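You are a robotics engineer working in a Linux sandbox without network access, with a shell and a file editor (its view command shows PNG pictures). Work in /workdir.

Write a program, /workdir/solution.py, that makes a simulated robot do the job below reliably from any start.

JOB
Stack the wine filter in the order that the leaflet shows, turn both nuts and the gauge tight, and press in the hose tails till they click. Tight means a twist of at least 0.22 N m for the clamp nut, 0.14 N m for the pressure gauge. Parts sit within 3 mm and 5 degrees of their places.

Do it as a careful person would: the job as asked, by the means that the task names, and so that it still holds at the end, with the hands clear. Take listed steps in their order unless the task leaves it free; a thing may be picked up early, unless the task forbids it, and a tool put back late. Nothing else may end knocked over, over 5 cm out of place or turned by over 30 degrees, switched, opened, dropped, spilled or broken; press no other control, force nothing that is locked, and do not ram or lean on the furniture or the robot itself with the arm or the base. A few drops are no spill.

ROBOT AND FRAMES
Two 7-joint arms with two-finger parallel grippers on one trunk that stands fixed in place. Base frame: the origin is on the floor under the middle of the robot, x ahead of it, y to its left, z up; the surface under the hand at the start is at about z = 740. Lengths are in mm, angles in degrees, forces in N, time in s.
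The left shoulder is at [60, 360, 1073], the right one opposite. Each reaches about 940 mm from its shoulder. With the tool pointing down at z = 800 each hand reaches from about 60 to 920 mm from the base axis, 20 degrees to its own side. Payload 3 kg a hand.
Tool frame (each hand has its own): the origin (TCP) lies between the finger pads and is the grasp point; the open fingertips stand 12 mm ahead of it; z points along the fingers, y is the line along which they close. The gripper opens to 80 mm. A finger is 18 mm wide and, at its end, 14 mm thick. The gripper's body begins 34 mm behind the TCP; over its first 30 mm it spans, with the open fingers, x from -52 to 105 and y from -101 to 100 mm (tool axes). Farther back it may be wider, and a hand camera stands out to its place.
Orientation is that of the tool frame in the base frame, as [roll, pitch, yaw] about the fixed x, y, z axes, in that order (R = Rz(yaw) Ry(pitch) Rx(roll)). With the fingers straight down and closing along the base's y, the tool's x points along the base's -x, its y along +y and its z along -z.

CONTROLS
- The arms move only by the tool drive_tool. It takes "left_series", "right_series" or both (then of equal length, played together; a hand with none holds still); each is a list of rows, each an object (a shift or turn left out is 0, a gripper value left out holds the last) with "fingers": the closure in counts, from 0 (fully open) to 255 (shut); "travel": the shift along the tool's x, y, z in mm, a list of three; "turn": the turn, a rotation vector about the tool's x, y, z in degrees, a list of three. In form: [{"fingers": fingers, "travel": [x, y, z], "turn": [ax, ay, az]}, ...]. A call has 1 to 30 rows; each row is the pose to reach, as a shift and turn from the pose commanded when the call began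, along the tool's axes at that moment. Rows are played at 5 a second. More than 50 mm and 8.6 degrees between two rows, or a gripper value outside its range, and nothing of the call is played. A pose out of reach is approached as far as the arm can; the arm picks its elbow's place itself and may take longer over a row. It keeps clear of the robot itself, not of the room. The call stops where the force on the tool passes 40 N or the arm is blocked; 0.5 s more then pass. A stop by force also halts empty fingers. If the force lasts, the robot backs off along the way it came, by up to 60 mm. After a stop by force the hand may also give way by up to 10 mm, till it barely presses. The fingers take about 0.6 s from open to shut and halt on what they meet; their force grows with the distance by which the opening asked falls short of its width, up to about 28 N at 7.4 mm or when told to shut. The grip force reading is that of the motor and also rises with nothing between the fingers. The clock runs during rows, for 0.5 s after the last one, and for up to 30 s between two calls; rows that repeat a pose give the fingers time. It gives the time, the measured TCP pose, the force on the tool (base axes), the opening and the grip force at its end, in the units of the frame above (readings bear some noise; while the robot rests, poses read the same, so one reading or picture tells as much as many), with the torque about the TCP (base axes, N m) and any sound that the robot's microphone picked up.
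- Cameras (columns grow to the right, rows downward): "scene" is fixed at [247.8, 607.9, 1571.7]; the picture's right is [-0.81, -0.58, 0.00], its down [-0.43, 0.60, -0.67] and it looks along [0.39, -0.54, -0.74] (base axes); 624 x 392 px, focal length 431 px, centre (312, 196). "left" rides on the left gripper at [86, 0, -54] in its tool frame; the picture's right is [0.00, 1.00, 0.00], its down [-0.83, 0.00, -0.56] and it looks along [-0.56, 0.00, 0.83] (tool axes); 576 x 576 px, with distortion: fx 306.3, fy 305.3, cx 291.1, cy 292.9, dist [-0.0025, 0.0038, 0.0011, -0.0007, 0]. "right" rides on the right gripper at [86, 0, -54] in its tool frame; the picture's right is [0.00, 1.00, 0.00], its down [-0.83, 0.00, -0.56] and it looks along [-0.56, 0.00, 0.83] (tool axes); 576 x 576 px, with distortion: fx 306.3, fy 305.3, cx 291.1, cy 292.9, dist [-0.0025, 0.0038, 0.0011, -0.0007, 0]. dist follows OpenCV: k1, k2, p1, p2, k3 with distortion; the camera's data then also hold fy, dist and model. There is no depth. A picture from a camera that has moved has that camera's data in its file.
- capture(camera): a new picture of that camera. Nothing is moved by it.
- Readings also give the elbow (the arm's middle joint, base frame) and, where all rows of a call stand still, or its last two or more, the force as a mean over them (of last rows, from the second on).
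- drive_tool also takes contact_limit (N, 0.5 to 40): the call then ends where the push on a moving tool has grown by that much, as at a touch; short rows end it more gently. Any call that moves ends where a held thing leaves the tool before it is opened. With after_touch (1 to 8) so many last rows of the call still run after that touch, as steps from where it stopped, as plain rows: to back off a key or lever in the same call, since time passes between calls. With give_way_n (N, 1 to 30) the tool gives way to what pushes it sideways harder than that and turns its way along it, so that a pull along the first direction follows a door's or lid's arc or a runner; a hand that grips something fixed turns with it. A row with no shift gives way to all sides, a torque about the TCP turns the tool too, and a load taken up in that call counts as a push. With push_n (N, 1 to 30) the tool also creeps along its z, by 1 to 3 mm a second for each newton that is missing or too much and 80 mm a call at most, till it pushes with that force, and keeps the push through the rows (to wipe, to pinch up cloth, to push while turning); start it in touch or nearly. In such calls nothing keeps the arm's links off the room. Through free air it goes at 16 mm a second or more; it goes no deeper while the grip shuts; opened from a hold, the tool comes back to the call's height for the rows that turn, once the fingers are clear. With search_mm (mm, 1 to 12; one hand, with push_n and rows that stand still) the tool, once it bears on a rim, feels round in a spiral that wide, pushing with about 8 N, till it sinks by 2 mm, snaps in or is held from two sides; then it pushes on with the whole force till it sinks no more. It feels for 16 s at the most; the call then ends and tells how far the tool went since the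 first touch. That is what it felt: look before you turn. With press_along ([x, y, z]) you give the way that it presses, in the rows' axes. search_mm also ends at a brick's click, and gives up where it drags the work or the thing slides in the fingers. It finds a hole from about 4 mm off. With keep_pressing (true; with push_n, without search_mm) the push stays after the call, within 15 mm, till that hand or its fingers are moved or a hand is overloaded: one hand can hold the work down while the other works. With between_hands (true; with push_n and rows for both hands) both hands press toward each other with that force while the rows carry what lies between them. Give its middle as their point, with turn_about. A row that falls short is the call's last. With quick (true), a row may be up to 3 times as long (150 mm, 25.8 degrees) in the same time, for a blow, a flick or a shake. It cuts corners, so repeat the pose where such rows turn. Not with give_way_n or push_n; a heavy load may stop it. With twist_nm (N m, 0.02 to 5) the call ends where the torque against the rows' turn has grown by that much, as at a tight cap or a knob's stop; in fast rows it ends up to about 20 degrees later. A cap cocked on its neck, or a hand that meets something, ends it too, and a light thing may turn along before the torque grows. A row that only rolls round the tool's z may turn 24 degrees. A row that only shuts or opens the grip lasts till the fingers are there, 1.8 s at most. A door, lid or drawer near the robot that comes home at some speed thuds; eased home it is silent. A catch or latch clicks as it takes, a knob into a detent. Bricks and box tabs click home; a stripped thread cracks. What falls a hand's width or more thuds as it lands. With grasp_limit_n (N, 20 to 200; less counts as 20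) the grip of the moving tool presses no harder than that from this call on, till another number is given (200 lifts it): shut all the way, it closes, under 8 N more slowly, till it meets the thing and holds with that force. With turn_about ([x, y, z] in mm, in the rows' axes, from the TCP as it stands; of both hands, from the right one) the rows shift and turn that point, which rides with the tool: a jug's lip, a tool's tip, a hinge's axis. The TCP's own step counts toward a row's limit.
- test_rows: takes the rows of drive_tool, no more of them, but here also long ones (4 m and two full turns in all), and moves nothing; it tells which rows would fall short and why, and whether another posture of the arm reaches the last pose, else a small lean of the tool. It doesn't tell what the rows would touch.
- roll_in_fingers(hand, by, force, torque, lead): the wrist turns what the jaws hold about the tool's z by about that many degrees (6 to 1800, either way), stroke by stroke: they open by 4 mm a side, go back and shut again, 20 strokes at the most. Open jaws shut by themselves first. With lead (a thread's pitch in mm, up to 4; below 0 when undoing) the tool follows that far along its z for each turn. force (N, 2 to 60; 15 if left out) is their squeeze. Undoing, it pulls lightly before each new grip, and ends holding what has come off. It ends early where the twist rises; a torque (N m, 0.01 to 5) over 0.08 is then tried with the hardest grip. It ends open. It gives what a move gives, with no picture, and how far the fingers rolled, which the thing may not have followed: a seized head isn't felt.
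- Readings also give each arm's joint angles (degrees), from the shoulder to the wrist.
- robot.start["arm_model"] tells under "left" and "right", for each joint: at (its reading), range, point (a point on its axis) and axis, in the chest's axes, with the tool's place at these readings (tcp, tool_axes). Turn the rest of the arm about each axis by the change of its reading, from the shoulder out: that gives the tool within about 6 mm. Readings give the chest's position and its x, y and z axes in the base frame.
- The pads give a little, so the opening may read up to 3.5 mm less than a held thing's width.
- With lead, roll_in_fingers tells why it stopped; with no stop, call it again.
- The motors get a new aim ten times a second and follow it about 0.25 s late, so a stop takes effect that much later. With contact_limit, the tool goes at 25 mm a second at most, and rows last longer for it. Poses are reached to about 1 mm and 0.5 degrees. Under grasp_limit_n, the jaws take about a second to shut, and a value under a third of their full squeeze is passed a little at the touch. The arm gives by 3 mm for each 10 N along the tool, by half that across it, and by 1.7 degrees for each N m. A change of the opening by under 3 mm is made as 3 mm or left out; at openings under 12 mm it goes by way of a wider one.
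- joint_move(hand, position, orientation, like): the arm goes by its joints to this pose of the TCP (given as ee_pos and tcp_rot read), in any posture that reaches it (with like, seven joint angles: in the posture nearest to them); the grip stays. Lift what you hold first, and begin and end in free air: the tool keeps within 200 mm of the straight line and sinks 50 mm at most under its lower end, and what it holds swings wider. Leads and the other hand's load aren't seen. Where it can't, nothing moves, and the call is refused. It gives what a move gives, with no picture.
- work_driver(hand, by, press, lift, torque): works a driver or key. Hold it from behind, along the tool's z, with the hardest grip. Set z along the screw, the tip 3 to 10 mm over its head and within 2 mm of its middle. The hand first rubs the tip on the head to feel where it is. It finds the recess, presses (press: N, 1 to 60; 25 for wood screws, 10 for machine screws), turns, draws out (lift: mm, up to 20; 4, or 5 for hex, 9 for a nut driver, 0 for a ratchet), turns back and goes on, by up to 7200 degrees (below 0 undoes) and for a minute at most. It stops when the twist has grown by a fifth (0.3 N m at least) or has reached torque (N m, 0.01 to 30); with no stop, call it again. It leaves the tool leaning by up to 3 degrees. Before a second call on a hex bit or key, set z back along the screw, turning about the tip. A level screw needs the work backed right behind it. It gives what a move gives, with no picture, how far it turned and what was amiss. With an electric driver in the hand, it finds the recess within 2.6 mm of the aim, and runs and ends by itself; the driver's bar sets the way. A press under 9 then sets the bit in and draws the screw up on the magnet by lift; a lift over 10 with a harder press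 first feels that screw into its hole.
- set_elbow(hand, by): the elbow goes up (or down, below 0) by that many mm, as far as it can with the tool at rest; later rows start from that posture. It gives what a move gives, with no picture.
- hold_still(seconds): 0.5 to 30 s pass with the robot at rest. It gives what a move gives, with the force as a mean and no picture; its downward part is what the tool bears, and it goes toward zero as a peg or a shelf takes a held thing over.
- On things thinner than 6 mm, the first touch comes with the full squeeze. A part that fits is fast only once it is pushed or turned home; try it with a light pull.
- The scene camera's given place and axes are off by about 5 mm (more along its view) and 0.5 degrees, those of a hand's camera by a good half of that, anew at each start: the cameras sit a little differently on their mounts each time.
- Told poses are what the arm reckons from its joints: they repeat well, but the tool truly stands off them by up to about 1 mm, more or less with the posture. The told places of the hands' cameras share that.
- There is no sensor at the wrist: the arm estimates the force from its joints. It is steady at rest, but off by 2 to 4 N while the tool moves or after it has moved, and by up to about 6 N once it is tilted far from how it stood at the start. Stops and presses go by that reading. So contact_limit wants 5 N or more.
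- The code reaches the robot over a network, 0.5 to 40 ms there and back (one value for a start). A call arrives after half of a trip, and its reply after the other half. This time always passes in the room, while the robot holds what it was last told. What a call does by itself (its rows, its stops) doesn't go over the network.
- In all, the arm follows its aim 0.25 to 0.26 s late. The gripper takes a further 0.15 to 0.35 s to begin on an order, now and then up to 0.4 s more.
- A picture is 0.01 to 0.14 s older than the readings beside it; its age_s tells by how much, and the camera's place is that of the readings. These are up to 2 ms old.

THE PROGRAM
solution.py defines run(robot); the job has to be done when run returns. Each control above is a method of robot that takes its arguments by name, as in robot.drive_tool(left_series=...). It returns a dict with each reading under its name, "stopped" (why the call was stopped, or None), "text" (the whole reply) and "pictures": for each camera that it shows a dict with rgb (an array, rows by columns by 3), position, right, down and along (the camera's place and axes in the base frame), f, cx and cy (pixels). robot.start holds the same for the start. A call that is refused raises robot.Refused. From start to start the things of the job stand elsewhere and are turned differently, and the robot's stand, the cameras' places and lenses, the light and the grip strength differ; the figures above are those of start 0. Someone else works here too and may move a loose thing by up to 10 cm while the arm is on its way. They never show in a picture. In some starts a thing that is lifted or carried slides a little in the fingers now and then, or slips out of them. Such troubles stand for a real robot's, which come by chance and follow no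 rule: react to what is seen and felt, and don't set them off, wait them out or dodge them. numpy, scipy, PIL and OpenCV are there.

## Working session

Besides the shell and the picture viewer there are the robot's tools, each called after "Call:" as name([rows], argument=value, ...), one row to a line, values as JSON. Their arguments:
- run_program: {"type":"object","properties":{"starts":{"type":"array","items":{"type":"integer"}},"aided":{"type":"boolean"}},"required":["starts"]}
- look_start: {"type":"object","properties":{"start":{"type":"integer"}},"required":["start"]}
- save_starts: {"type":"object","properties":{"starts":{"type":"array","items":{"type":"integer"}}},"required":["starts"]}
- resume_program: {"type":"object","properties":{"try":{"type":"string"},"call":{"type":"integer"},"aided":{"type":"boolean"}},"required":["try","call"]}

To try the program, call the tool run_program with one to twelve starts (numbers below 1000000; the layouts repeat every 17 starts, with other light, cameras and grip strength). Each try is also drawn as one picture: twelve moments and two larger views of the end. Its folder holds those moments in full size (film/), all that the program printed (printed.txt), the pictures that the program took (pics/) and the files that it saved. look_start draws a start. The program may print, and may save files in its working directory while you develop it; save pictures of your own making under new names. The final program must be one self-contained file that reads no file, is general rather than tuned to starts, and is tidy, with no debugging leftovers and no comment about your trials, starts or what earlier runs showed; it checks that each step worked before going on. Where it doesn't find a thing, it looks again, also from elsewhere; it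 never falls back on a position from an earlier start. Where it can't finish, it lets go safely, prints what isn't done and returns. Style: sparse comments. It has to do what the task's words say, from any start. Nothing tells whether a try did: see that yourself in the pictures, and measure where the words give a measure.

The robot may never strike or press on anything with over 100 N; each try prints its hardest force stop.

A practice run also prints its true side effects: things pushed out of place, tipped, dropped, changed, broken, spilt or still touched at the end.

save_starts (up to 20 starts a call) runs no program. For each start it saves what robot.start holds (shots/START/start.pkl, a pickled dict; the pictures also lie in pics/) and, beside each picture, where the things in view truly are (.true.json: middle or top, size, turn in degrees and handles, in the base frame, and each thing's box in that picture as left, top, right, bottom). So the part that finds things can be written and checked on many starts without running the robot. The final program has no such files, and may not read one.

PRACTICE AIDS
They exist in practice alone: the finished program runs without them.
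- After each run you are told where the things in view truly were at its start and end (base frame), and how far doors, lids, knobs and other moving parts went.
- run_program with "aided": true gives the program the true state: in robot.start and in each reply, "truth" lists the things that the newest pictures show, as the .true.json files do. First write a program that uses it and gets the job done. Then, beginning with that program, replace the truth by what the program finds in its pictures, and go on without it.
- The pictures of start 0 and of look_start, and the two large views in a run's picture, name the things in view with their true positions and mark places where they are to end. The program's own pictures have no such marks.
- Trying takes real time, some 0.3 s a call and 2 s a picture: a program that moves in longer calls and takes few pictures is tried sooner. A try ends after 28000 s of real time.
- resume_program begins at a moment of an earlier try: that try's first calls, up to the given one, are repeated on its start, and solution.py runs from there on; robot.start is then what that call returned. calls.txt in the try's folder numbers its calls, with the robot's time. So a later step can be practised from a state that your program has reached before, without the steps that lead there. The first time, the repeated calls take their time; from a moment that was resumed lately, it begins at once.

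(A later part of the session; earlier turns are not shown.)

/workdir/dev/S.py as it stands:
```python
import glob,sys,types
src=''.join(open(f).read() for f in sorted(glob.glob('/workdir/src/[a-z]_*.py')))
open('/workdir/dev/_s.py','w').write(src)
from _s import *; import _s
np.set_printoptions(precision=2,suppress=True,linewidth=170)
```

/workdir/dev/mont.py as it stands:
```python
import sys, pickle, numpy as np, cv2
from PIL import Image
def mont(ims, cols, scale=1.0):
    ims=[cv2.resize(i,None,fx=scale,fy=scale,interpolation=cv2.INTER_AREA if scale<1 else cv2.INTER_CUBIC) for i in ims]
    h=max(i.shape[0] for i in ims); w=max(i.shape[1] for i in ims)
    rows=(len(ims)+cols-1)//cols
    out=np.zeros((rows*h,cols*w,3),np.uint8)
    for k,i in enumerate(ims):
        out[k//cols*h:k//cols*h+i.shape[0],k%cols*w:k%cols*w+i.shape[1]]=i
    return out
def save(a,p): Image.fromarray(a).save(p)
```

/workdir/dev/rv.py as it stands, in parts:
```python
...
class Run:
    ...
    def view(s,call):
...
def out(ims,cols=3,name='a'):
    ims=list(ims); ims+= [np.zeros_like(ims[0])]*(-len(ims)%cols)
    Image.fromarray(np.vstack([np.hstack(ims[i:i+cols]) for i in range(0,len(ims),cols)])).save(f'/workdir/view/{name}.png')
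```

```bash
cd /workdir; sed -n 336,700p src/f_job.py; cat src/z_dev.py dev/x_drop.py dev/x_fast.py
```

```text
        self.T, self.lead_in = flat(place, 90), mouth - place[2]
        self.handled = self.released = self.made_fast = False


class Job(Worker):
    def __init__(self, robot):
        super().__init__(robot)
        self.kind = self.seat = None
        self.last_seen = np.array([550.0, 0.0, TABLE])
        self.outlooks = itertools.cycle((0, 60, -60, 30, -30))

    def goal(self):
        family, seat = self.kind.family, self.seat
        yaws, slant = ((0, 180), 21) if family == "plate" else (ANY_YAW, 11 if family == "disc" else 62)
        rest = {"disc": 11.5, "tail": 2.0}.get(family, seat.rest)
        obstacles = [(shape, T) for shape, T in self.world.obstacles() if shape is not self.kind.shape or apart(T[:3, 3], self.world.base[:3, 3]) > 80]
        return Goal(shifted(self.world.base @ seat.T, rest * UP), seat.lead_in - rest + 14, yaws, slant, obstacles)

    def plan(self, things):
        """The best grip, the tool's pose at its goal, and the stopover if the part has to go by way of the table."""
        world, kind, goal = self.world, self.kind, self.goal()
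        choices = [grip for thing in things for grip in grips(world, self.arms, thing, world.obstacles(thing))]
        best = (*goal.plan(choices), None)
        if best[0] > 45:
            choices += [grip for thing in things for grip in grips(world, self.arms, thing, world.obstacles(thing), rough=True)]
            obstacles = [(shape, T) for shape, T in world.obstacles() if shape is not kind.shape]
            options = [(goal.plan(grips(world, self.arms, Thing(kind, world.settled(kind, T, 20)), obstacles), 150)[0]
                        + (10 if slope in kind.rests else slope - 70), T) for slope, T in self.stopovers(kind)]
            for second, T in sorted(options, key=lambda option: option[0]):
                first, grip, tool = self.table_goal(kind, T).plan(choices, best[0] - second)
                if grip:
                    best = (first + second, grip, tool, T)
        if best[0] > 100:
            best = min([best] + [self.plan_shove(thing, side) for thing in things if thing.points and kind.family != "plate"
                                 for side in (-90, 90)], key=lambda option: option[0])
        note("PLAN", kind.name, best[0], *((best[1].arm.side, best[1].T, {k: round(float(v), 1) for k, v in vars(best[1]).items() if k in ("width", "lift", "gap", "skew", "short", "aside", "opening")}, best[1].away, best[1].shove, best[2]) if best[1] else (things[0].T,)), "stopover", best[3])  #D
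        return best[1:]

    def plan_shove(self, thing, side):
        world, shove = self.world, 55 * way(thing.heading + side)
        moved, obstacles = Thing(thing.kind, shifted(thing.T, shove)), world.obstacles(thing)
        if min(shape.distance(carry(inv(T) @ moved.T, thing.kind.shape.points) + 3 * UP).min() for shape, T in obstacles) < 1:
            return (np.inf,)
        first, grip = easiest(shoves(world, self.arms, thing, obstacles, shove))
        second = easiest([grip for rough in (False, True) for grip in grips(world, self.arms, moved, obstacles, rough)], 100)[0]
        return 30 + first + second + apart(moved.middle, (480, 0)) / 20, grip, grip and shifted(grip.T, shove), None

    def fetch(self):
        """Takes up the next part; returns the tool's pose at its goal."""
        world, kind = self.world, self.kind
        for _ in range(5):
            self.seek(kind, self.last_seen)
            things = [thing for thing in world.loose if thing.kind is kind]
            things = [thing for thing in things if apart(thing.middle, world.base[:3, 3]) < 80] or things
            grip, tool, stopover = self.plan(things)
            self.last_seen = (grip.thing if grip else things[0]).middle
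            if grip is None:
                world.loose.remove(things[0])
                raise Setback(f"there is no way to get at the {kind.name}")
            if self.make_way(grip.arm, grip.T, shifted(tool, 30 * UP)):
                self.take(grip)
            if self.load:
                self.seat.handled, self.seat.released = True, False
                if stopover is None:
                    return tool
                self.set_down(tool, stopover)
        raise Setback(f"the arms can't reach the {kind.name}")

    def aim(self, tool):
        """Measures the part in the fingers and the base in one picture; returns the tool's pose at the seat."""
        world, load = self.world, self.load
        view, before = load.arm.look(), world.base
        if not self.check_load(view):
            raise Setback(f"the {load.kind.name} isn't in the fingers as it should be")
        self.refit_base(view, [(load.kind.shape, view.tool @ load.held)])
        tool = load.tool_for(world.base @ inv(before) @ tool, world.base @ self.seat.T)
        goal = self.goal()
        if crowding(load.arm, shifted(load.tool_for(tool, goal.T), 2.5 * UP), load.width, world.obstacles()) == np.inf:
            tool = goal.placing(load.arm, load.held, load.width)[1]
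            if tool is None:
                raise Setback(f"the {load.kind.name} can't be put on in this grip")
        return load.tool_for(tool, world.base @ self.seat.T)

    def insert(self, tool):
        """Lowers the part that is held onto the filter; returns the tool's pose at the seat."""
        load, seat = self.load, self.seat
        arm, family = load.arm, load.kind.family

        def height():
            return arm.T[2, 3] - tool[2, 3]

        self.travel(arm, shifted(tool, (CRUISE - tool[2, 3]) * UP))
        tool = self.aim(tool)
        for guess in SECOND_GUESSES:
            for _ in range(3):
                self.travel(arm, shifted(tool, (seat.lead_in + 14) * UP), wait=3)
                tool = self.aim(tool)
                if norm(turn_of(inv(tool) @ arm.T)) < 6 and apart(tool[:3, 3], arm.T[:3, 3]) < 8:
                    break
            guess = guess + inject(self)  #D
            arm.home_in(shifted(tool, (seat.lead_in + 2) * UP + guess), load.held[:3, 3])
            note("  over", arm.T[:3, 3] - tool[:3, 3] - seat.lead_in * UP, turn_of(arm.T @ inv(tool)))  #D
            if family == "disc":
                self.skim(arm)
                return tool
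            arm.lower(height() - seat.rest + 2.5, 7, slow_first=height() - seat.lead_in + 3)
            note("  down", arm.T[:3, 3] - tool[:3, 3], turn_of(arm.T @ inv(tool)))  #D
            if family != "plate" and height() > seat.lead_in - 2.5:
                arm.drive([arm.T] * 2, push_n=8, search_mm=2.5, press_along=(-arm.T[2, :3]).tolist())
                note("  searched", arm.T[:3, 3] - tool[:3, 3], turn_of(arm.T @ inv(tool)))  #D
            if height() > seat.rest + 2:
                arm.lower(height() - seat.rest + 2.5, 13, slow_first=5)
                note("  pushed", arm.T[:3, 3] - tool[:3, 3], turn_of(arm.T @ inv(tool)))  #D
            if height() < max(seat.rest + 2.5, seat.lead_in - 7):
                return tool
        raise Setback(f"the {load.kind.name} won't go on")

    def press(self, arm, depth):
        """Pushes down, harder and harder, till a click is heard."""
        floor = arm.T[2, 3] - depth
        for limit in (22, 28, 33):
            if "snap" not in arm.heard and "click" not in arm.heard:
                arm.lower(arm.T[2, 3] - floor + limit / 5, limit, slow_last=99)
        return "snap" in arm.heard or "click" in arm.heard

    def skim(self, arm):
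        """Brings the fingertips down to just over the stack."""
        if arm.lower(arm.lowest - TABLE - self.world.level() - 2.4, 7):
            arm.shift(1.5 * UP)

    def sweep_in(self, arm):
        """Narrows the fingertips just over the plate, which sweeps in a disc that hangs on the rim of the recess;
        false if they meet the disc from both sides."""
        arm.grip(self.kind.width - 4)
        clear = arm.opening < self.kind.width - 2.7
        arm.grip(self.kind.width + 8)
        return clear

    def put_on(self):
        """Fetches the next part and lets it go on its seat; returns the arm."""
        tool = self.fetch()
        arm, seat, family = self.load.arm, self.seat, self.kind.family
        arm.heard = ""
        tool = self.insert(tool)
        seat.made_fast = self.press(arm, arm.T[2, 3] - tool[2, 3]) if family == "tail" else family in ("plate", "spacer")
        self.let_go()
        seat.released = True
        if family == "disc":
            seat.made_fast = self.sweep_in(arm)
        arm.move(shifted(arm.T, max(TABLE + ROD_TOP + 35 - arm.T[2, 3], 50) * UP), wait=3)
        return arm

    def inspect(self, view):
        """The next part's pose over its seat, if the view shows it there."""
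        world, kind, seat = self.world, self.kind, self.seat
        self.refit_base(view, [(kind.shape, world.base @ seat.T)])
        view.classify()
        place, parts, fits = world.base @ seat.T, world.filter_parts(), []
        for z in (0, seat.rest, *np.arange(seat.rest + 4, seat.lead_in, 4)):
            T, met = measure([view], kind.shape, shifted(place, z * UP), (0.7, 0.7, 2, 2, 2, 1), [(RODS, world.base)] + parts[1:])
            fits.append((met[0] * min(view.likeness(kind, T, spill_weight=0)[0][0] / 0.5, 1), len(fits), T))
            if len(fits) > 1 and max(fits)[0] > 0.5:
                break
        met, _, T = max(fits)
        through = view.shows_through(kind.shape, T, parts)
        note("  placed", kind.name, (inv(place) @ T)[:3, 3], turn_of(inv(place) @ T), np.array([fit[0] for fit in fits[:4]]), met, "through", through, view.likeness(kind, T, spill_weight=0)[0])  #D
        show(view, [(kind.shape, T)], "placed")  #D
        probe_next(self, view)  #D
        if kind.family == "disc":
            return np.eye(4) if met > 0.3 and through < 0.4 else None
        return inv(place) @ T if met > (0.22 if seat.released else 0.35) + through / 4 else None

    def find_on_seat(self, arm=None):
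        """Looks from several sides, if need be, till the next part is seen where it should be by now."""
        seat, sightings = self.seat, []
        for number in range(3 if seat.released else 2):
            if number == 0 and arm and between(arm.T[:3, 2], -UP) < 25:
                view = arm.look()
            else:
                view = self.look_at((self.world.base @ seat.T)[:3, 3], 190, next(self.outlooks), -10)
            found = self.inspect(view)
            sightings += [] if found is None else [found]
            if found is not None and self.is_down(found, 0 if seat.made_fast else seat.rest):
                return found
        return min(sightings, key=lambda T: T[2, 3], default=None)

    @staticmethod
    def is_down(found, height=0.0):
        return apart(found[:3, 3], (0, 0)) < 2.5 and found[2, 3] < height + 2.2 and between(found[:3, 2], UP) < 4

    def over_seat(self, height, opening, unlike=None):
        """Brings the handier hand, upright, over the seat; if asked, turned well away from a given yaw."""
        point, obstacles = carry(self.world.base @ self.seat.T, (0, 0, height)), self.world.obstacles()
        yaws = [yaw for yaw in ANY_YAW if unlike is None or abs(wrap(yaw - unlike, 180)) > 50]
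        options = [(arm.strain(T) + arm.distaste(T) + 2 * T[0, 0] + apart(arm.T[:3, 3], point) / 150, (arm, T))
                   for arm in self.arms for T in (pose(point, upright(yaw)) for yaw in yaws)]
        best = cheapest(options, lambda item: crowding(*item, opening, obstacles))[1]
        if best is None:
            raise Setback(f"no hand can get over the {self.kind.name}")
        arm, T = best
        self.travel(arm, shifted(T, 45 * UP), opening, wait=3)
        self.refit_base(arm.look(), [(self.kind.shape, self.world.base @ self.seat.T)])
        return arm

    def centre_on(self, arm, height):
        arm.home_in(pose(carry(self.world.base @ self.seat.T, (0, 0, height)), upright(lean_and_yaw(arm.T)[1])))

    def seat_disc(self):
        yaw = None
        for _ in range(3):
            arm = self.over_seat(RECESS + 15, 66, yaw)
            self.centre_on(arm, RECESS + 19)
            self.skim(arm)
            clear, yaw = self.sweep_in(arm), lean_and_yaw(arm.T)[1]
            arm.move(shifted(arm.T, 45 * UP), wait=3)
            if clear:
                break
        return arm, clear

    def seat_tail(self, height):
        """Pushes on the tail's top with the shut fingers. One that is down already doesn't click again."""
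        top = self.kind.shape.hi[2] + 12
        arm = self.over_seat(top, 0)
        self.centre_on(arm, top + height + 3)
        arm.heard = ""
        clicked = self.press(arm, height + 3)
        arm.shift(50 * UP)
        return None, clicked or height < 1.5

    def screw(self, height):
        """Turns a nut or the gauge down till two tries running have ended at the twist; one that binds too high
        up is backed off and begun again."""
        kind, seat = self.kind, self.seat
        arm, stops, start = self.over_seat(kind.grip + height, kind.width + 16), 0, height
        for _ in range(9):
            self.centre_on(arm, kind.grip + np.clip(height, 0.5, seat.rest + 2))
            by = 150 if stops else 1440
            if stops and height > 3:
                by = -90 - 360 * (start - height) / THREAD_PITCH
            reply = arm.call("roll_in_fingers", hand=arm.side, by=by, lead=np.sign(by) * THREAD_PITCH,
                             **({"torque": TWISTS[kind.family]} if by > 0 else {}))
            height = start if by < 0 else height - THREAD_PITCH * reply["fingers rolled"] / 360
            stops = stops + 1 if by > 0 and "rose to the torque" in (reply["stopped"] or "") else 0
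            if arm.opening < kind.width + 4:
                arm.grip(kind.width + 16)
            if stops == 2:
                break
        arm.move(shifted(arm.T, 45 * UP), wait=3)
        return arm, stops == 2

    def fit(self):
        """One try at putting the next part on and making it fast."""
        world, kind, seat = self.world, self.kind, self.seat
        family = kind.family
        found = self.find_on_seat() if seat.handled else None
        if found is None:
            found = self.find_on_seat(self.put_on())
        if found is None:
            raise Setback(f"the {kind.name} isn't on the filter")
        world.loose = [thing for thing in world.loose if apart(thing.middle, (world.base @ seat.T)[:3, 3]) > 12]
        if not seat.made_fast and self.is_down(found, seat.rest + 2):
            height = max(found[2, 3], 0)
            arm, seat.made_fast = (self.screw(height) if family in TWISTS else self.seat_tail(height) if family == "tail"
                                   else self.seat_disc() if family == "disc" else (None, True))
            if not seat.made_fast:
                raise Setback(f"the {kind.name} doesn't go home")
            seat.released, found = True, self.find_on_seat(arm)
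        if found is None or not self.is_down(found):
            seat.made_fast = False
            if found is not None and not (family in TWISTS and self.is_down(found, seat.rest + 2)):
                seat.handled = False
                world.loose.append(Thing(kind, world.base @ seat.T @ found, 0.9))
            raise Setback(f"the {kind.name} isn't down in its place")
        world.built.append(Thing(kind, seat.T))

    def tighten_again(self):
        if not self.screw(0.0)[1]:
            raise Setback("the first nut doesn't come tight")

    def free_hands(self):
        """Lifts the hands clear, lays aside what is held, and looks for what has slipped out."""
        for arm in self.arms:
            if arm.way_out is not None:
                poses, arm.way_out = arm.path(arm.way_out), None
                arm.drive(poses)
            if arm.T[2, 3] < CRUISE - 10:
                arm.drive(arm.path(shifted(arm.T, (CRUISE - arm.T[2, 3]) * UP)))
        if self.load and self.load.arm.opening < self.load.width - 3:
            self.last_seen, self.load = self.load.arm.T[:3, 3], None
            self.take_in(self.look_round(self.last_seen))
        if self.load:
            self.put_aside()

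    def persist(self, step, tries):
        for number in range(tries):
            try:
                self.free_hands()
                return step()
            except Setback as setback:
                print(f"{setback}; {'looking again' if number + 1 < tries else 'giving up'}")
                note("SETBACK", setback)  #D
        raise Setback("too many setbacks")

    def run(self):
        if not resume(self):  #D
            self.persist(self.get_bearings, 3)  #D
        #F self.persist(self.get_bearings, 3)
        for name in LEAFLET_ORDER[len(self.world.built):]:
            checkpoint(self)  #D
            earlier, self.kind, self.left.shunned, self.right.shunned = self.seat, KINDS[name], [], []
            self.seat = Seat(self.world, self.kind)
            self.persist(self.fit, 12)
            if name == "nut" and self.world.count("nut") == 2 and earlier:
                self.seat = earlier
                self.persist(self.tighten_again, 3)


def run(robot):
    job = Job(robot)
    try:
        job.run()
    except Setback:
        pass
    except Exception as e:  #D
        import traceback; print(traceback.format_exc()[-700:])  #D
    try:
        job.persist(lambda: [job.park(arm) for arm in job.arms], 3)
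    except Setback:
        print("The hands couldn't be parked.")
    left = LEAFLET_ORDER[len(job.world.built):]
    print("Not done: " + ", ".join(left) if left else "The filter is assembled.")




# dev helpers
import pickle, os, time as _time
from PIL import Image
np.set_printoptions(precision=2, suppress=True, linewidth=200)
_N = dict(calls=0, shots=0, t=0)
_log = open("log.txt", "w", buffering=1) if not os.path.exists("src") else None


def _fmt(x):
    if isinstance(x, np.ndarray) and x.shape == (4, 4):
        if x[2, 2] < 0:
            lean, yaw = lean_and_yaw(x)
            return f"{x[:3, 3]}y{yaw:.1f}l{lean[:2]}"
        return f"{x[:3, 3]}r{turn_of(x)}"
    if isinstance(x, (float, np.floating)): return f"{x:.2f}"
    if isinstance(x, tuple): return "(" + " ".join(map(_fmt, x)) + ")"
    return str(x)


def note(*a):
    print(f"[{_N['calls']}|{_N['t']:.0f}]", *map(_fmt, a), file=_log)


def trace(arm, control, arguments, reply):
    _N['calls'] += 1; _N['t'] = reply.get('time', _N['t'])
    if control in ("capture",): return
    how = {k: v for k, v in arguments.items() if not k.endswith("series") and k != "hand"}
    rows = arguments.get(arm.side + "_series", [{}])
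    extra = {k: v for k, v in reply.items() if not k.startswith(('left_', 'right_', 'chest', 'text', 'pict', 'time', 'truth', 'stopped', 'stops so', 'left j', 'right j'))}
    note("    .", arm.side[0], control[:5], len(rows), rows[0].get("fingers", ""), how or "", arm.T, "F", np.array(arm.read("contact_force")), np.array(arm.read("torque")),
         "w", arm.opening, arm.read("finger_force"), "q", np.round(arm.read("joint angles")).astype(int), (reply.get("stopped") or "")[:200], extra or "")


def show(view, items, tag, blockers=(), size=480):
    uvs = []
    for i, (shape, T) in enumerate(items):
        uvs.append(view.project(carry(T, view.visible_edges(shape, T, list(blockers) + list(items[:i]))[:, :3])))
    uv = np.vstack(uvs + [view.project(carry(items[0][1], items[0][0].middle))[None]])
    c = (uv.min(0) + uv.max(0)) / 2; s = size / ((uv.max(0) - uv.min(0)).max() + 40)
    M = np.array([[-s, 0, size / 2 + s * c[0]], [0, -s, size / 2 + s * c[1]]])
    im = cv2.warpAffine((255 * (view.rgb / 255.) ** 0.8).astype(np.uint8), M, (size, size), flags=cv2.INTER_CUBIC)
    for k, u in enumerate(uvs):
        for q in u @ M[:, :2].T + M[:, 2]:
            cv2.circle(im, (int(q[0] * 16), int(q[1] * 16)), 12, [(255, 0, 255), (0, 255, 255), (255, 255, 0)][k % 3], -1, cv2.LINE_AA, 4)
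    cv2.putText(im, f"{_N['calls']} {tag}", (4, 16), 0, 0.55, (255, 0, 0), 2)
    _N['shots'] += 1
    Image.fromarray(im).save(f"v{_N['shots']:03d}_{_N['calls']}_{tag}.jpg", quality=88)


def show_world(world, views):
    note("world: leaflet", world.leaflet, "tray", world.tray)
    for t in world.loose: note("   ", t.kind.name, t.middle, round(between(t.T[:3, 2], UP)), t.merit)


def checkpoint(job, **more):
    w = job.world
    state = dict(base=w.base, tray=w.tray, leaflet=w.leaflet, loose=[(t.kind.name, t.T, t.merit) for t in w.loose], built=[(t.kind.name, t.T, t.merit) for t in w.built],
                 cams=[(a.camera.mount, a.camera.table) for a in job.arms], calls=_N['calls'], more=more)
    pickle.dump(state, open(f"state_{_N['calls']}.pkl", "wb"))
    note("checkpoint", _N['calls'], len(w.built))


def resume(job):
    if job.left.robot.start["time"] < 1: return False
    s = pickle.load(open("/workdir/resume.pkl", "rb")); w = job.world
    w.base, w.tray, w.leaflet = s['base'], s['tray'], s['leaflet']
    w.loose, w.built = ([Thing(KINDS[n], T, m) for n, T, m in s[k]] for k in ('loose', 'built'))
    for a, (m, t) in zip(job.arms, s['cams']): a.camera.mount, a.camera.table = m, t
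    _N['calls'] = s['calls']; job.more = s['more']
    return True


def inject(job):
    return np.zeros(3)



def probe_next(job, view):
    w = job.world; n = len(w.built) + 1
    if n >= len(LEAFLET_ORDER) or job.kind.family in TWISTS and False: return
    w.built.append(Thing(job.kind, job.seat.T))
    kind = KINDS[LEAFLET_ORDER[n]]; seat = Seat(w, kind); place = w.base @ seat.T; parts = w.filter_parts(); fits = []
    if view.inside(view.project(place[:3, 3]), 60):
        for z in (0, seat.rest, *np.arange(seat.rest + 4, seat.lead_in, 4)):
            T, met = measure([view], kind.shape, shifted(place, z * UP), (0.7, 0.7, 2, 2, 2, 1), [(RODS, w.base)] + parts[1:])
            fits.append((met[0] * min(view.likeness(kind, T, spill_weight=0)[0][0] / 0.5, 1), len(fits), T))
        met, _, T = max(fits)
        note("  absent", kind.name, met, "through", view.shows_through(kind.shape, T, parts), view.likeness(kind, T, spill_weight=0)[0])
    w.built.pop()


_insert, _trace = Job.insert, trace
def _dropping(self, tool):
    if not hasattr(self, "rng"): self.rng = np.random.default_rng(int(abs(self.world.base[:2, 3]).sum() * 1000))
    rng, arm = self.rng, self.load.arm
    if not getattr(self.seat, "tested", False):
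        self.seat.tested = True
        if rng.random() < {"disc": 0.06, "plate": 0.06, "gauge": 0.9, "nut": 0.6}.get(self.kind.family, 0.3):
            u = 0.0 if rng.random() < 0.6 else rng.random() * 0.8
            p = arm.T[:3, 3] * (1 - u) + tool[:3, 3] * u; p[2] = rng.uniform(870, 930) if u == 0 else CRUISE
            arm.move(shifted(arm.T, (p[2] - arm.T[2, 3]) * UP))
            arm.move(pose(p, turn(np.r_[rng.normal(0, 5, 2), 0]) @ arm.T[:3, :3]))
            arm.grip(self.load.width + 5); arm.grip(0)
            note("DROPPED", self.kind.name, arm.T)
            raise Setback(f"test drop of the {self.kind.name}")
    return _insert(self, tool)
Job.insert = _dropping
def trace(*a):
    _trace(*a)
    if _N['calls'] in (1250,): raise RuntimeError("too many calls")


def _no_screw(self, height):
    arm = self.over_seat(self.kind.grip + height, self.kind.width + 16)
    self.seat.T = shifted(self.seat.T, self.seat.rest * UP * (height > 1))
    return arm, True
Job.screw = _no_screw
```

```bash
cd /workdir; ls runs | tail -12; cat dev/lg.sh dev/lr.sh dev/m.py dev/rv.py; grep -n "DROPPED\|SETBACK" runs/030_start154*/log.txt | cut -c1-170 | head -40
```

```text
029_start167
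029_start168
030_start153
030_start154
030_start157
030_start163
030_start169
030_start172
030_start173
030_start175
030_start179
030_start182
#!/bin/bash
# lg.sh run [all]
f=$(ls -d /workdir/runs/$1*|head -1)/log.txt
if [ -z "$2" ]; then grep -v '     \. ' $f | cut -c1-220; else sed -e 's/ q \[[^]]*\]//' -e 's/; the commanded pose.*got//' -e 's/stopped in row \([0-9]*\) ([a-z]* hand): the force on the tool changed by as much as was asked/TOUCH \1/' -e 's/\] \[[^]]*\] w/] w/' $f | cut -c1-250; fi
#!/bin/bash
# lr.sh run from to
f=$(ls -d /workdir/runs/$1*|head -1)/log.txt
awk -F'[][|]' -v a=$2 -v b=$3 '$2>=a && $2<=b' $f | sed -e 's/; the commanded pose.*measured one//' -e 's/(the readings.*stop)//' -e 's/stopped in row \([0-9]*\) ([a-z]* hand): the force on the tool changed by as much as was asked/TOUCH \1/' -e 's/\] \[[^]]*\] w/] w/' -e 's/  */ /g' -e 's/{}//' | cut -c1-${4:-200} | head -60
import sys,glob,re; sys.path.insert(0,'/workdir/dev')
from mont import *
d=glob.glob(f'/workdir/runs/{sys.argv[1]}*')[0]; pat=sys.argv[2] if len(sys.argv)>2 else ''; sc=float(sys.argv[3]) if len(sys.argv)>3 else 0.8
fs=[f for f in sorted(glob.glob(d+'/v*.jpg')) if re.search(pat,f.split('/')[-1])]
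save(mont([np.array(Image.open(f)) for f in fs[-30:]],min(len(fs),int(1900/480/sc)),sc),'/workdir/view/a.png'); print(len(fs))
import sys,re,glob,json,pickle; sys.path.insert(0,'/workdir/dev')
from S import *
from PIL import Image
class Run:
    def __init__(s,name):
        s.d=glob.glob(f'/workdir/runs/{name}*')[0]; s.log=open(s.d+'/log.txt').read().splitlines()
        s.states={int(re.search(r'state_(\d+)',f).group(1)):f for f in glob.glob(s.d+'/state_*.pkl')}
    def state(s,call):
        k=max([c for c in s.states if c<=call] or [min(s.states)]); return pickle.load(open(s.states[k],'rb'))
    def world(s,call):
        st=s.state(call); w=World(); w.base,w.tray,w.leaflet=st['base'],st['tray'],st['leaflet']
        w.loose,w.built=([Thing(KINDS[n],T,m) for n,T,m in st[k]] for k in ('loose','built')); return w
    def view(s,call):
        caps=[int(l.split()[0]) for l in open(s.d+'/calls.txt') if 'capture' in l]
        f=sorted((f for f in glob.glob(f'{s.d}/pics/*.png') if '/000_' not in f),key=lambda f:int(f.split('/')[-1].split('_')[0]))[caps.index(call)]; side=f[:-4].split('_')[-1]; p=json.load(open(f[:-4]+'.json')); p['rgb']=np.array(Image.open(f).convert('RGB'))
        for l in s.log:
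            m=re.match(r'\[(\d+)\|\d+\]     \. (.) .*?\[([-\d. ]+)\]y([-\d.]+)l\[([-\d. ]+)\].* w ([-\d.]+)',l)
            if m and int(m.group(1))<=call and m.group(2)==side[0]: last=m
        tool=pose(np.array(last.group(3).split(),float),turn(np.r_[np.array(last.group(5).split(),float),0])@upright(float(last.group(4))))
        c=Camera(); c.mount,c.table=s.state(call)['cams'][side=='right']
        return View(p,tool,float(last.group(6)),c)
def crop(view,items,size=600,blockers=()):
    uvs=[view.project(carry(T,view.visible_edges(sh,T,list(blockers))[:,:3])) for sh,T in items]
    uv=np.vstack(uvs); c=(uv.min(0)+uv.max(0))/2; k=size/((uv.max(0)-uv.min(0)).max()+30)
    M=np.array([[-k,0,size/2+k*c[0]],[0,-k,size/2+k*c[1]]]); im=cv2.warpAffine((255*(view.rgb/255.)**0.7).astype(np.uint8),M,(size,size),flags=cv2.INTER_CUBIC)
    for i,u in enumerate(uvs):
        for q in u@M[:,:2].T+M[:,2]: cv2.circle(im,(int(q[0]*16),int(q[1]*16)),16,[(255,0,255),(0,255,255),(255,255,0)][i%3],-1,cv2.LINE_AA,4)
    return im
def out(ims,cols=3,name='a'):
    ims=list(ims); ims+= [np.zeros_like(ims[0])]*(-len(ims)%cols)
    Image.fromarray(np.vstack([np.hstack(ims[i:i+cols]) for i in range(0,len(ims),cols)])).save(f'/workdir/view/{name}.png')
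236:[194|302] DROPPED blue plate [404.5 272.9 875.7]y66.5l[-2.85  0.47]
237:[194|302] SETBACK test drop of the blue plate
451:[350|532] SETBACK the head plate isn't down in its place
569:[442|668] DROPPED nut [769.3 126.2 876.6]y-29.7l[ 4.47 -6.47]
570:[442|668] SETBACK test drop of the nut
712:[571|1050] SETBACK the nut isn't where it was
765:[627|1164] SETBACK the nut isn't where it was
819:[684|1281] SETBACK the nut isn't where it was
896:[773|1457] SETBACK the nut isn't to be seen
949:[829|1587] SETBACK the nut isn't where it was
1002:[885|1710] SETBACK the nut isn't where it was
1056:[942|1831] SETBACK the nut isn't where it was
1132:[1030|2006] SETBACK the nut isn't to be seen
1185:[1086|2133] SETBACK the nut isn't where it was
1239:[1143|2252] SETBACK the nut isn't where it was
1315:[1231|2426] SETBACK the nut isn't to be seen
```

```bash
cd /workdir; ls runs/030_start154 | grep -v "^v\|state" ; dev/lg.sh 030_start154 | awk -F'[][|]' '$2>=436 && $2<=700' | cut -c1-200 | grep -v "tail\|spacer" | head -70; cat runs/030_start154/printed.txt | tail -30 | cut -c1-200
```

```text
calls.txt
film
film.png
log.txt
pics
printed.txt
solution.py
[442|668] DROPPED nut [769.3 126.2 876.6]y-29.7l[ 4.47 -6.47]
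[442|668] SETBACK test drop of the nut
[449|677] world: leaflet [834. 180. 744.]r[ -2.88 -59.95  -4.99] tray [ 640.45 -132.93  739.81]r[-0.02  0.01 -0.41]
[449|677]     nut [740.61  24.64 750.  ] 0 0.87
[449|677]     gauge [710.22 127.6  759.5 ] 0 0.84
[452|684]   base [613.31 200.27 739.85]r[ 0.   -0.01 -0.03] moved [ 0.26  0.45 -0.02] [0.8] 161.10
[452|684]   placed nut [-0.    0.03 15.23] [-0.21 -0.03 -0.  ] [0. 0. 0. 0.] 0.00 through 0.45 [0.]
[452|684]   absent nut 0.14 through 0.10 [0.32]
[455|688]   base [612.73 200.07 739.88]r[0.   0.   0.03] moved [-0.58 -0.2   0.04] [0.72] 79.00
[455|688]   placed nut [-0.12  0.07  6.26] [-0.21 -0.4   0.  ] [0. 0. 0. 0.] 0.00 through 0.93 [0.]
[455|688] PLAN nut 1.85 left [740.61  24.64 757.  ]y-30.0l[0. 0.] {'width': 33.0, 'lift': 0.0, 'gap': 9.0, 'skew': 0.0, 'short': 0.0, 'aside': 0.0, 'opening': 51.0} [0. 0. 1.] None [612.71 265.07 886.
[461|695]   sized nut [740.27  24.85 750.34] slope 0.94 [0.74 0.63]
[461|695]   laid [740.58  24.8  750.04] [0.75 0.63]
[467|703]   in hand [0.53 0.11 2.32] [ 0.1   0.26 -0.1 ] 0.70 0.14
[467|703]   base [613.32 200.13 739.92]r[ 0.01 -0.   -0.05] moved [0.59 0.06 0.03] [0.75] 163.20
[469|705]   in hand [-0.09  0.02  0.02] [ 0.01 -0.36 -0.  ] 0.71 0.71
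[469|705]   base [613.05 200.09 739.83]r[ 0.04  0.01 -0.03] moved [-0.27 -0.04 -0.08] [0.75] 161.20
[476|712]   over [0.05 0.17 2.82] [ 0.09 -0.19 -0.17]
[477|714]   down [-0.35  0.27  8.12] [-0.   -0.14 -0.17]
[480|717]   base [613.04 200.31 739.88]r[0.01 0.01 0.01] moved [-0.    0.22  0.04] [0.76] 158.60
[480|717]   placed nut [-0.21  0.17  7.84] [ 0.59 -0.05 -0.  ] [0.25 0.65] 0.65 through 0.11 [0.92]
[480|717]   absent nut 0.07 through 0.13 [0.3]
[482|719]   base [613.14 200.2  739.76]r[ 0.02 -0.    0.  ] moved [ 0.1  -0.11 -0.11] [0.76] 159.10
[513|926]   base [612.89 200.59 740.09]r[-0.01  0.02  0.23] moved [-0.25  0.38  0.33] [0.67] 153.60
[513|926]   placed nut [-0.04  0.44  0.23] [ 0.39  0.44 -0.  ] [0.69 0.2 ] 0.69 through 0.28 [0.72]
[513|926]   absent nut 0.09 through 0.64 [0.22]
[513|926] checkpoint 513 13
[520|934] world: leaflet [834. 180. 744.]r[ -2.88 -59.95  -4.99] tray [ 640.71 -133.86  739.11]r[-0.01  0.01 -0.13]
[520|934]     gauge [710.42 127.85 759.5 ] 0 0.85
[538|966] world: leaflet [834. 180. 744.]r[ -2.88 -59.95  -4.99] tray [ 640.76 -135.26  738.62]r[0.03 0.01 0.07]
[538|966]     gauge [710.13 127.72 759.5 ] 0 0.85
[547|992] world: leaflet [834. 180. 744.]r[ -2.88 -59.95  -4.99] tray [ 640.88 -132.84  739.74]r[-0.01 -0.   -0.03]
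[547|992]     gauge [710.03 128.32 759.5 ] 0 0.85
[566|1027] world: leaflet [834. 180. 744.]r[ -2.88 -59.95  -4.99] tray [ 641.02 -134.94  738.5 ]r[-0.02  0.   -0.06]
[566|1027]     gauge [710.27 127.42 759.5 ] 0 0.82
[566|1027]     nut [ 730.58 -118.78  755.  ] 0 0.49
[566|1027] PLAN nut 5.74 right [ 730.58 -118.78  762.  ]y120.0l[0. 0.] {'width': 33.0, 'lift': 0.0, 'gap': 9.0, 'skew': 0.0, 'short': 0.0, 'aside': 0.0, 'opening': 51.0} [0. 0. 1.] None [613.2  135.61
[571|1050] SETBACK the nut isn't where it was
[578|1063] world: leaflet [834. 180. 744.]r[ -2.88 -59.95  -4.99] tray [ 641.17 -135.18  738.91]r[ 0.01 -0.01 -0.08]
[578|1063]     gauge [710.27 127.42 759.5 ] 0 0.82
[595|1090] world: leaflet [834. 180. 744.]r[ -2.88 -59.95  -4.99] tray [ 640.66 -135.55  738.8 ]r[0.02 0.02 0.09]
[595|1090]     gauge [710.24 128.12 759.5 ] 0 0.85
[604|1112] world: leaflet [834. 180. 744.]r[ -2.88 -59.95  -4.99] tray [ 640.98 -132.48  739.76]r[-0.01 -0.    0.07]
[604|1112]     gauge [709.65 128.15 759.5 ] 0 0.85
[622|1142] world: leaflet [834. 180. 744.]r[ -2.88 -59.95  -4.99] tray [ 641.19 -134.89  738.36]r[-0.03 -0.02 -0.1 ]
[622|1142]     gauge [710.21 128.01 759.5 ] 0 0.83
[622|1142]     nut [ 732.09 -119.61  755.  ] 0 0.49
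[622|1142] PLAN nut 6.11 right [ 732.09 -119.61  762.  ]y105.0l[0. 0.] {'width': 33.0, 'lift': 0.0, 'gap': 9.0, 'skew': 0.0, 'short': 0.0, 'aside': 0.0, 'opening': 51.0} [0. 0. 1.] None [613.2  135.61
[627|1164] SETBACK the nut isn't where it was
[634|1176] world: leaflet [834. 180. 744.]r[ -2.88 -59.95  -4.99] tray [ 641.21 -135.32  739.  ]r[ 0.01 -0.    0.01]
[634|1176]     gauge [709.67 130.1  759.5 ] 0 0.83
[652|1205] world: leaflet [834. 180. 744.]r[ -2.88 -59.95  -4.99] tray [ 640.86 -135.38  738.89]r[0.03 0.01 0.03]
[652|1205]     gauge [710.47 128.11 759.5 ] 0 0.86
[661|1227] world: leaflet [834. 180. 744.]r[ -2.88 -59.95  -4.99] tray [ 641.26 -132.36  739.79]r[-0.03 -0.    0.  ]
[661|1227]     gauge [709.76 127.8  759.5 ] 0 0.85
[679|1258] world: leaflet [834. 180. 744.]r[ -2.88 -59.95  -4.99] tray [ 641.06 -134.98  738.57]r[-0.01 -0.   -0.05]
[679|1258]     gauge [710.22 127.77 759.5 ] 0 0.83
[679|1258]     nut [ 730.37 -120.45  755.  ] 0 0.49
[679|1258] PLAN nut 5.49 right [ 730.37 -120.45  762.  ]y120.0l[0. 0.] {'width': 33.0, 'lift': 0.0, 'gap': 9.0, 'skew': 0.0, 'short': 0.0, 'aside': 0.0, 'opening': 51.0} [0. 0. 1.] None [613.2  135.61
[684|1281] SETBACK the nut isn't where it was
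[692|1295] world: leaflet [834. 180. 744.]r[ -2.88 -59.95  -4.99] tray [ 641.36 -135.22  739.  ]r[-0.01 -0.02  0.01]
[692|1295]     gauge [710.22 127.77 759.5 ] 0 0.83
test drop of the blue plate; looking again
the head plate isn't down in its place; looking again
test drop of the nut; looking again
the nut isn't where it was; looking again
the nut isn't where it was; looking again
the nut isn't where it was; looking again
the nut isn't to be seen; looking again
the nut isn't where it was; looking again
the nut isn't where it was; looking again
the nut isn't where it was; looking again
the nut isn't to be seen; looking again
the nut isn't where it was; looking again
the nut isn't where it was; looking again
the nut isn't to be seen; looking again
^^^^^^^^^^^^^^^^^^^^^^^^^^^^^^^^^^^^^^^^^^
  File "solution.py", line 978, in move
    stopped = self.drive(self.path(*goals) + [goals[-1]] * wait, **how)
  File "solution.py", line 962, in drive
    stopped = self.call("drive_tool", **{f"{self.side}_series": rows}, **how)["stopped"]
              ~~~~~~~~~^^^^^^^^^^^^^^^^^^^^^^^^^^^^^^^^^^^^^^^^^^^^^^^^^^^^^^
  File "solution.py", line 898, in call
    trace(self, control, arguments, reply)  #D
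    ~~~~~^^^^^^^^^^^^^^^^^^^^^^^^^^^^^^^^^
  File "solution.py", line 1963, in trace
    if _N['calls'] in (1250,): raise RuntimeError("too many calls")
                               ^^^^^^^^^^^^^^^^^^^^^^^^^^^^^^^^^^^^
RuntimeError: too many calls

Not done: nut, gauge, red tail, green tail
```

```bash
cd /workdir; ls runs/030_start154/film | head -30; ls runs/030_start154/pics | tail -3; python -c "
from PIL import Image; print(Image.open('runs/030_start154/film.png').size)"
```

```text
00_0s.png
01_50s.png
02_122s.png
03_192s.png
04_309s.png
05_482s.png
06_863s.png
07_1063s.png
08_1311s.png
09_1639s.png
10_2028s.png
11_2472s.png
997_left.png
999_left.json
999_left.png
(1280, 1000)
```

View /workdir/runs/030_start154/film.png

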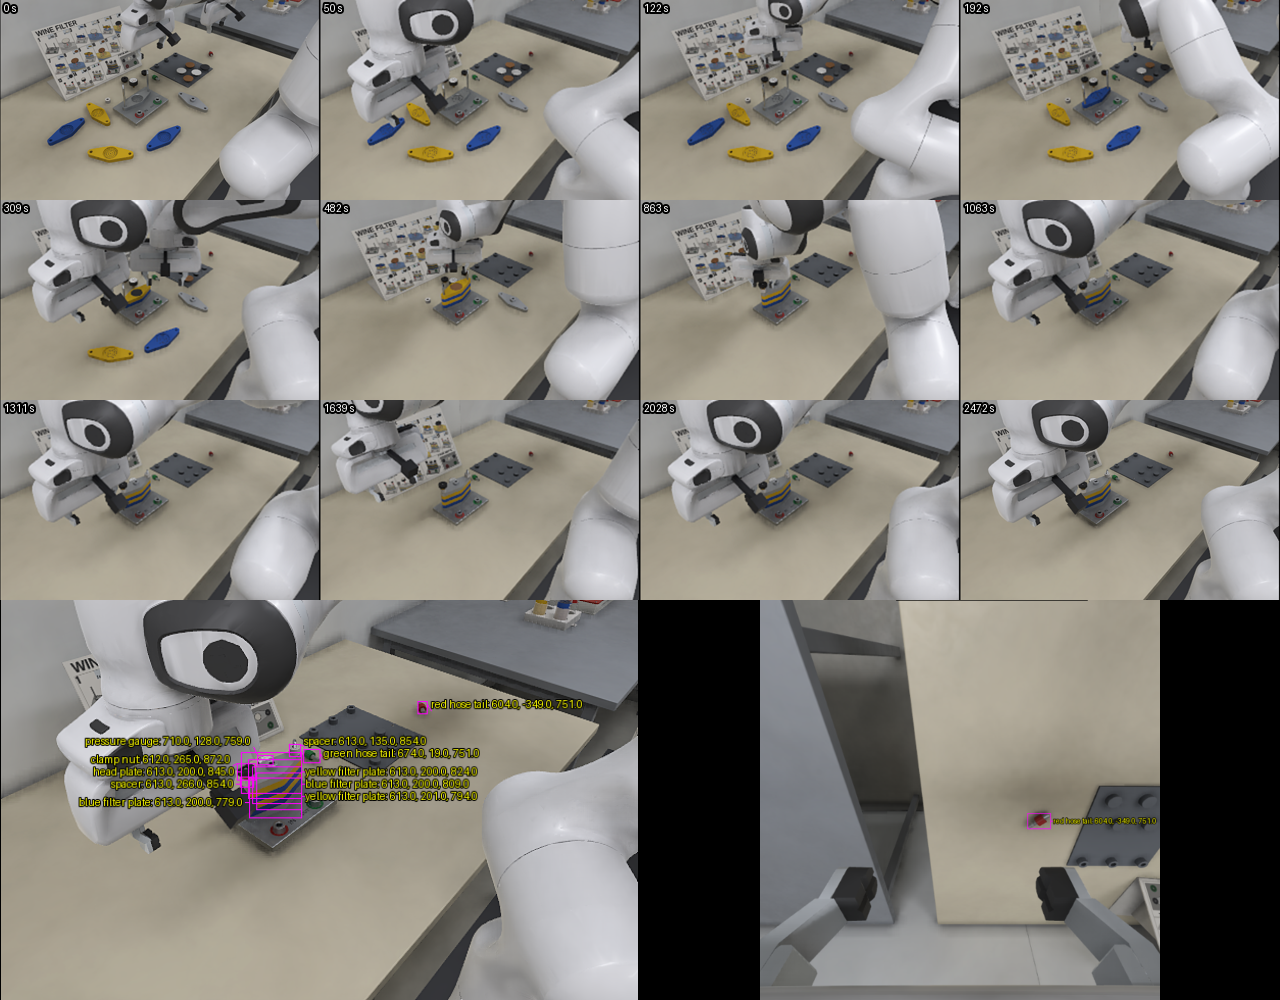

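```bash
cd /workdir/dev; cat > t1.py <<'E'
from rv import *
r=Run('030_start154')
caps=[int(l.split()[0]) for l in open(r.d+'/calls.txt') if 'capture' in l]
c=[c for c in caps if 436<=c<=450 or 513<c<540]
print(c)
out([cv2.resize(r.view(k).rgb[::-1,::-1],(480,480)) for k in c][:12],4)
E
python t1.py
```

```text
[446, 449, 517, 520, 523, 525, 527, 529, 532, 534, 536, 538]
```

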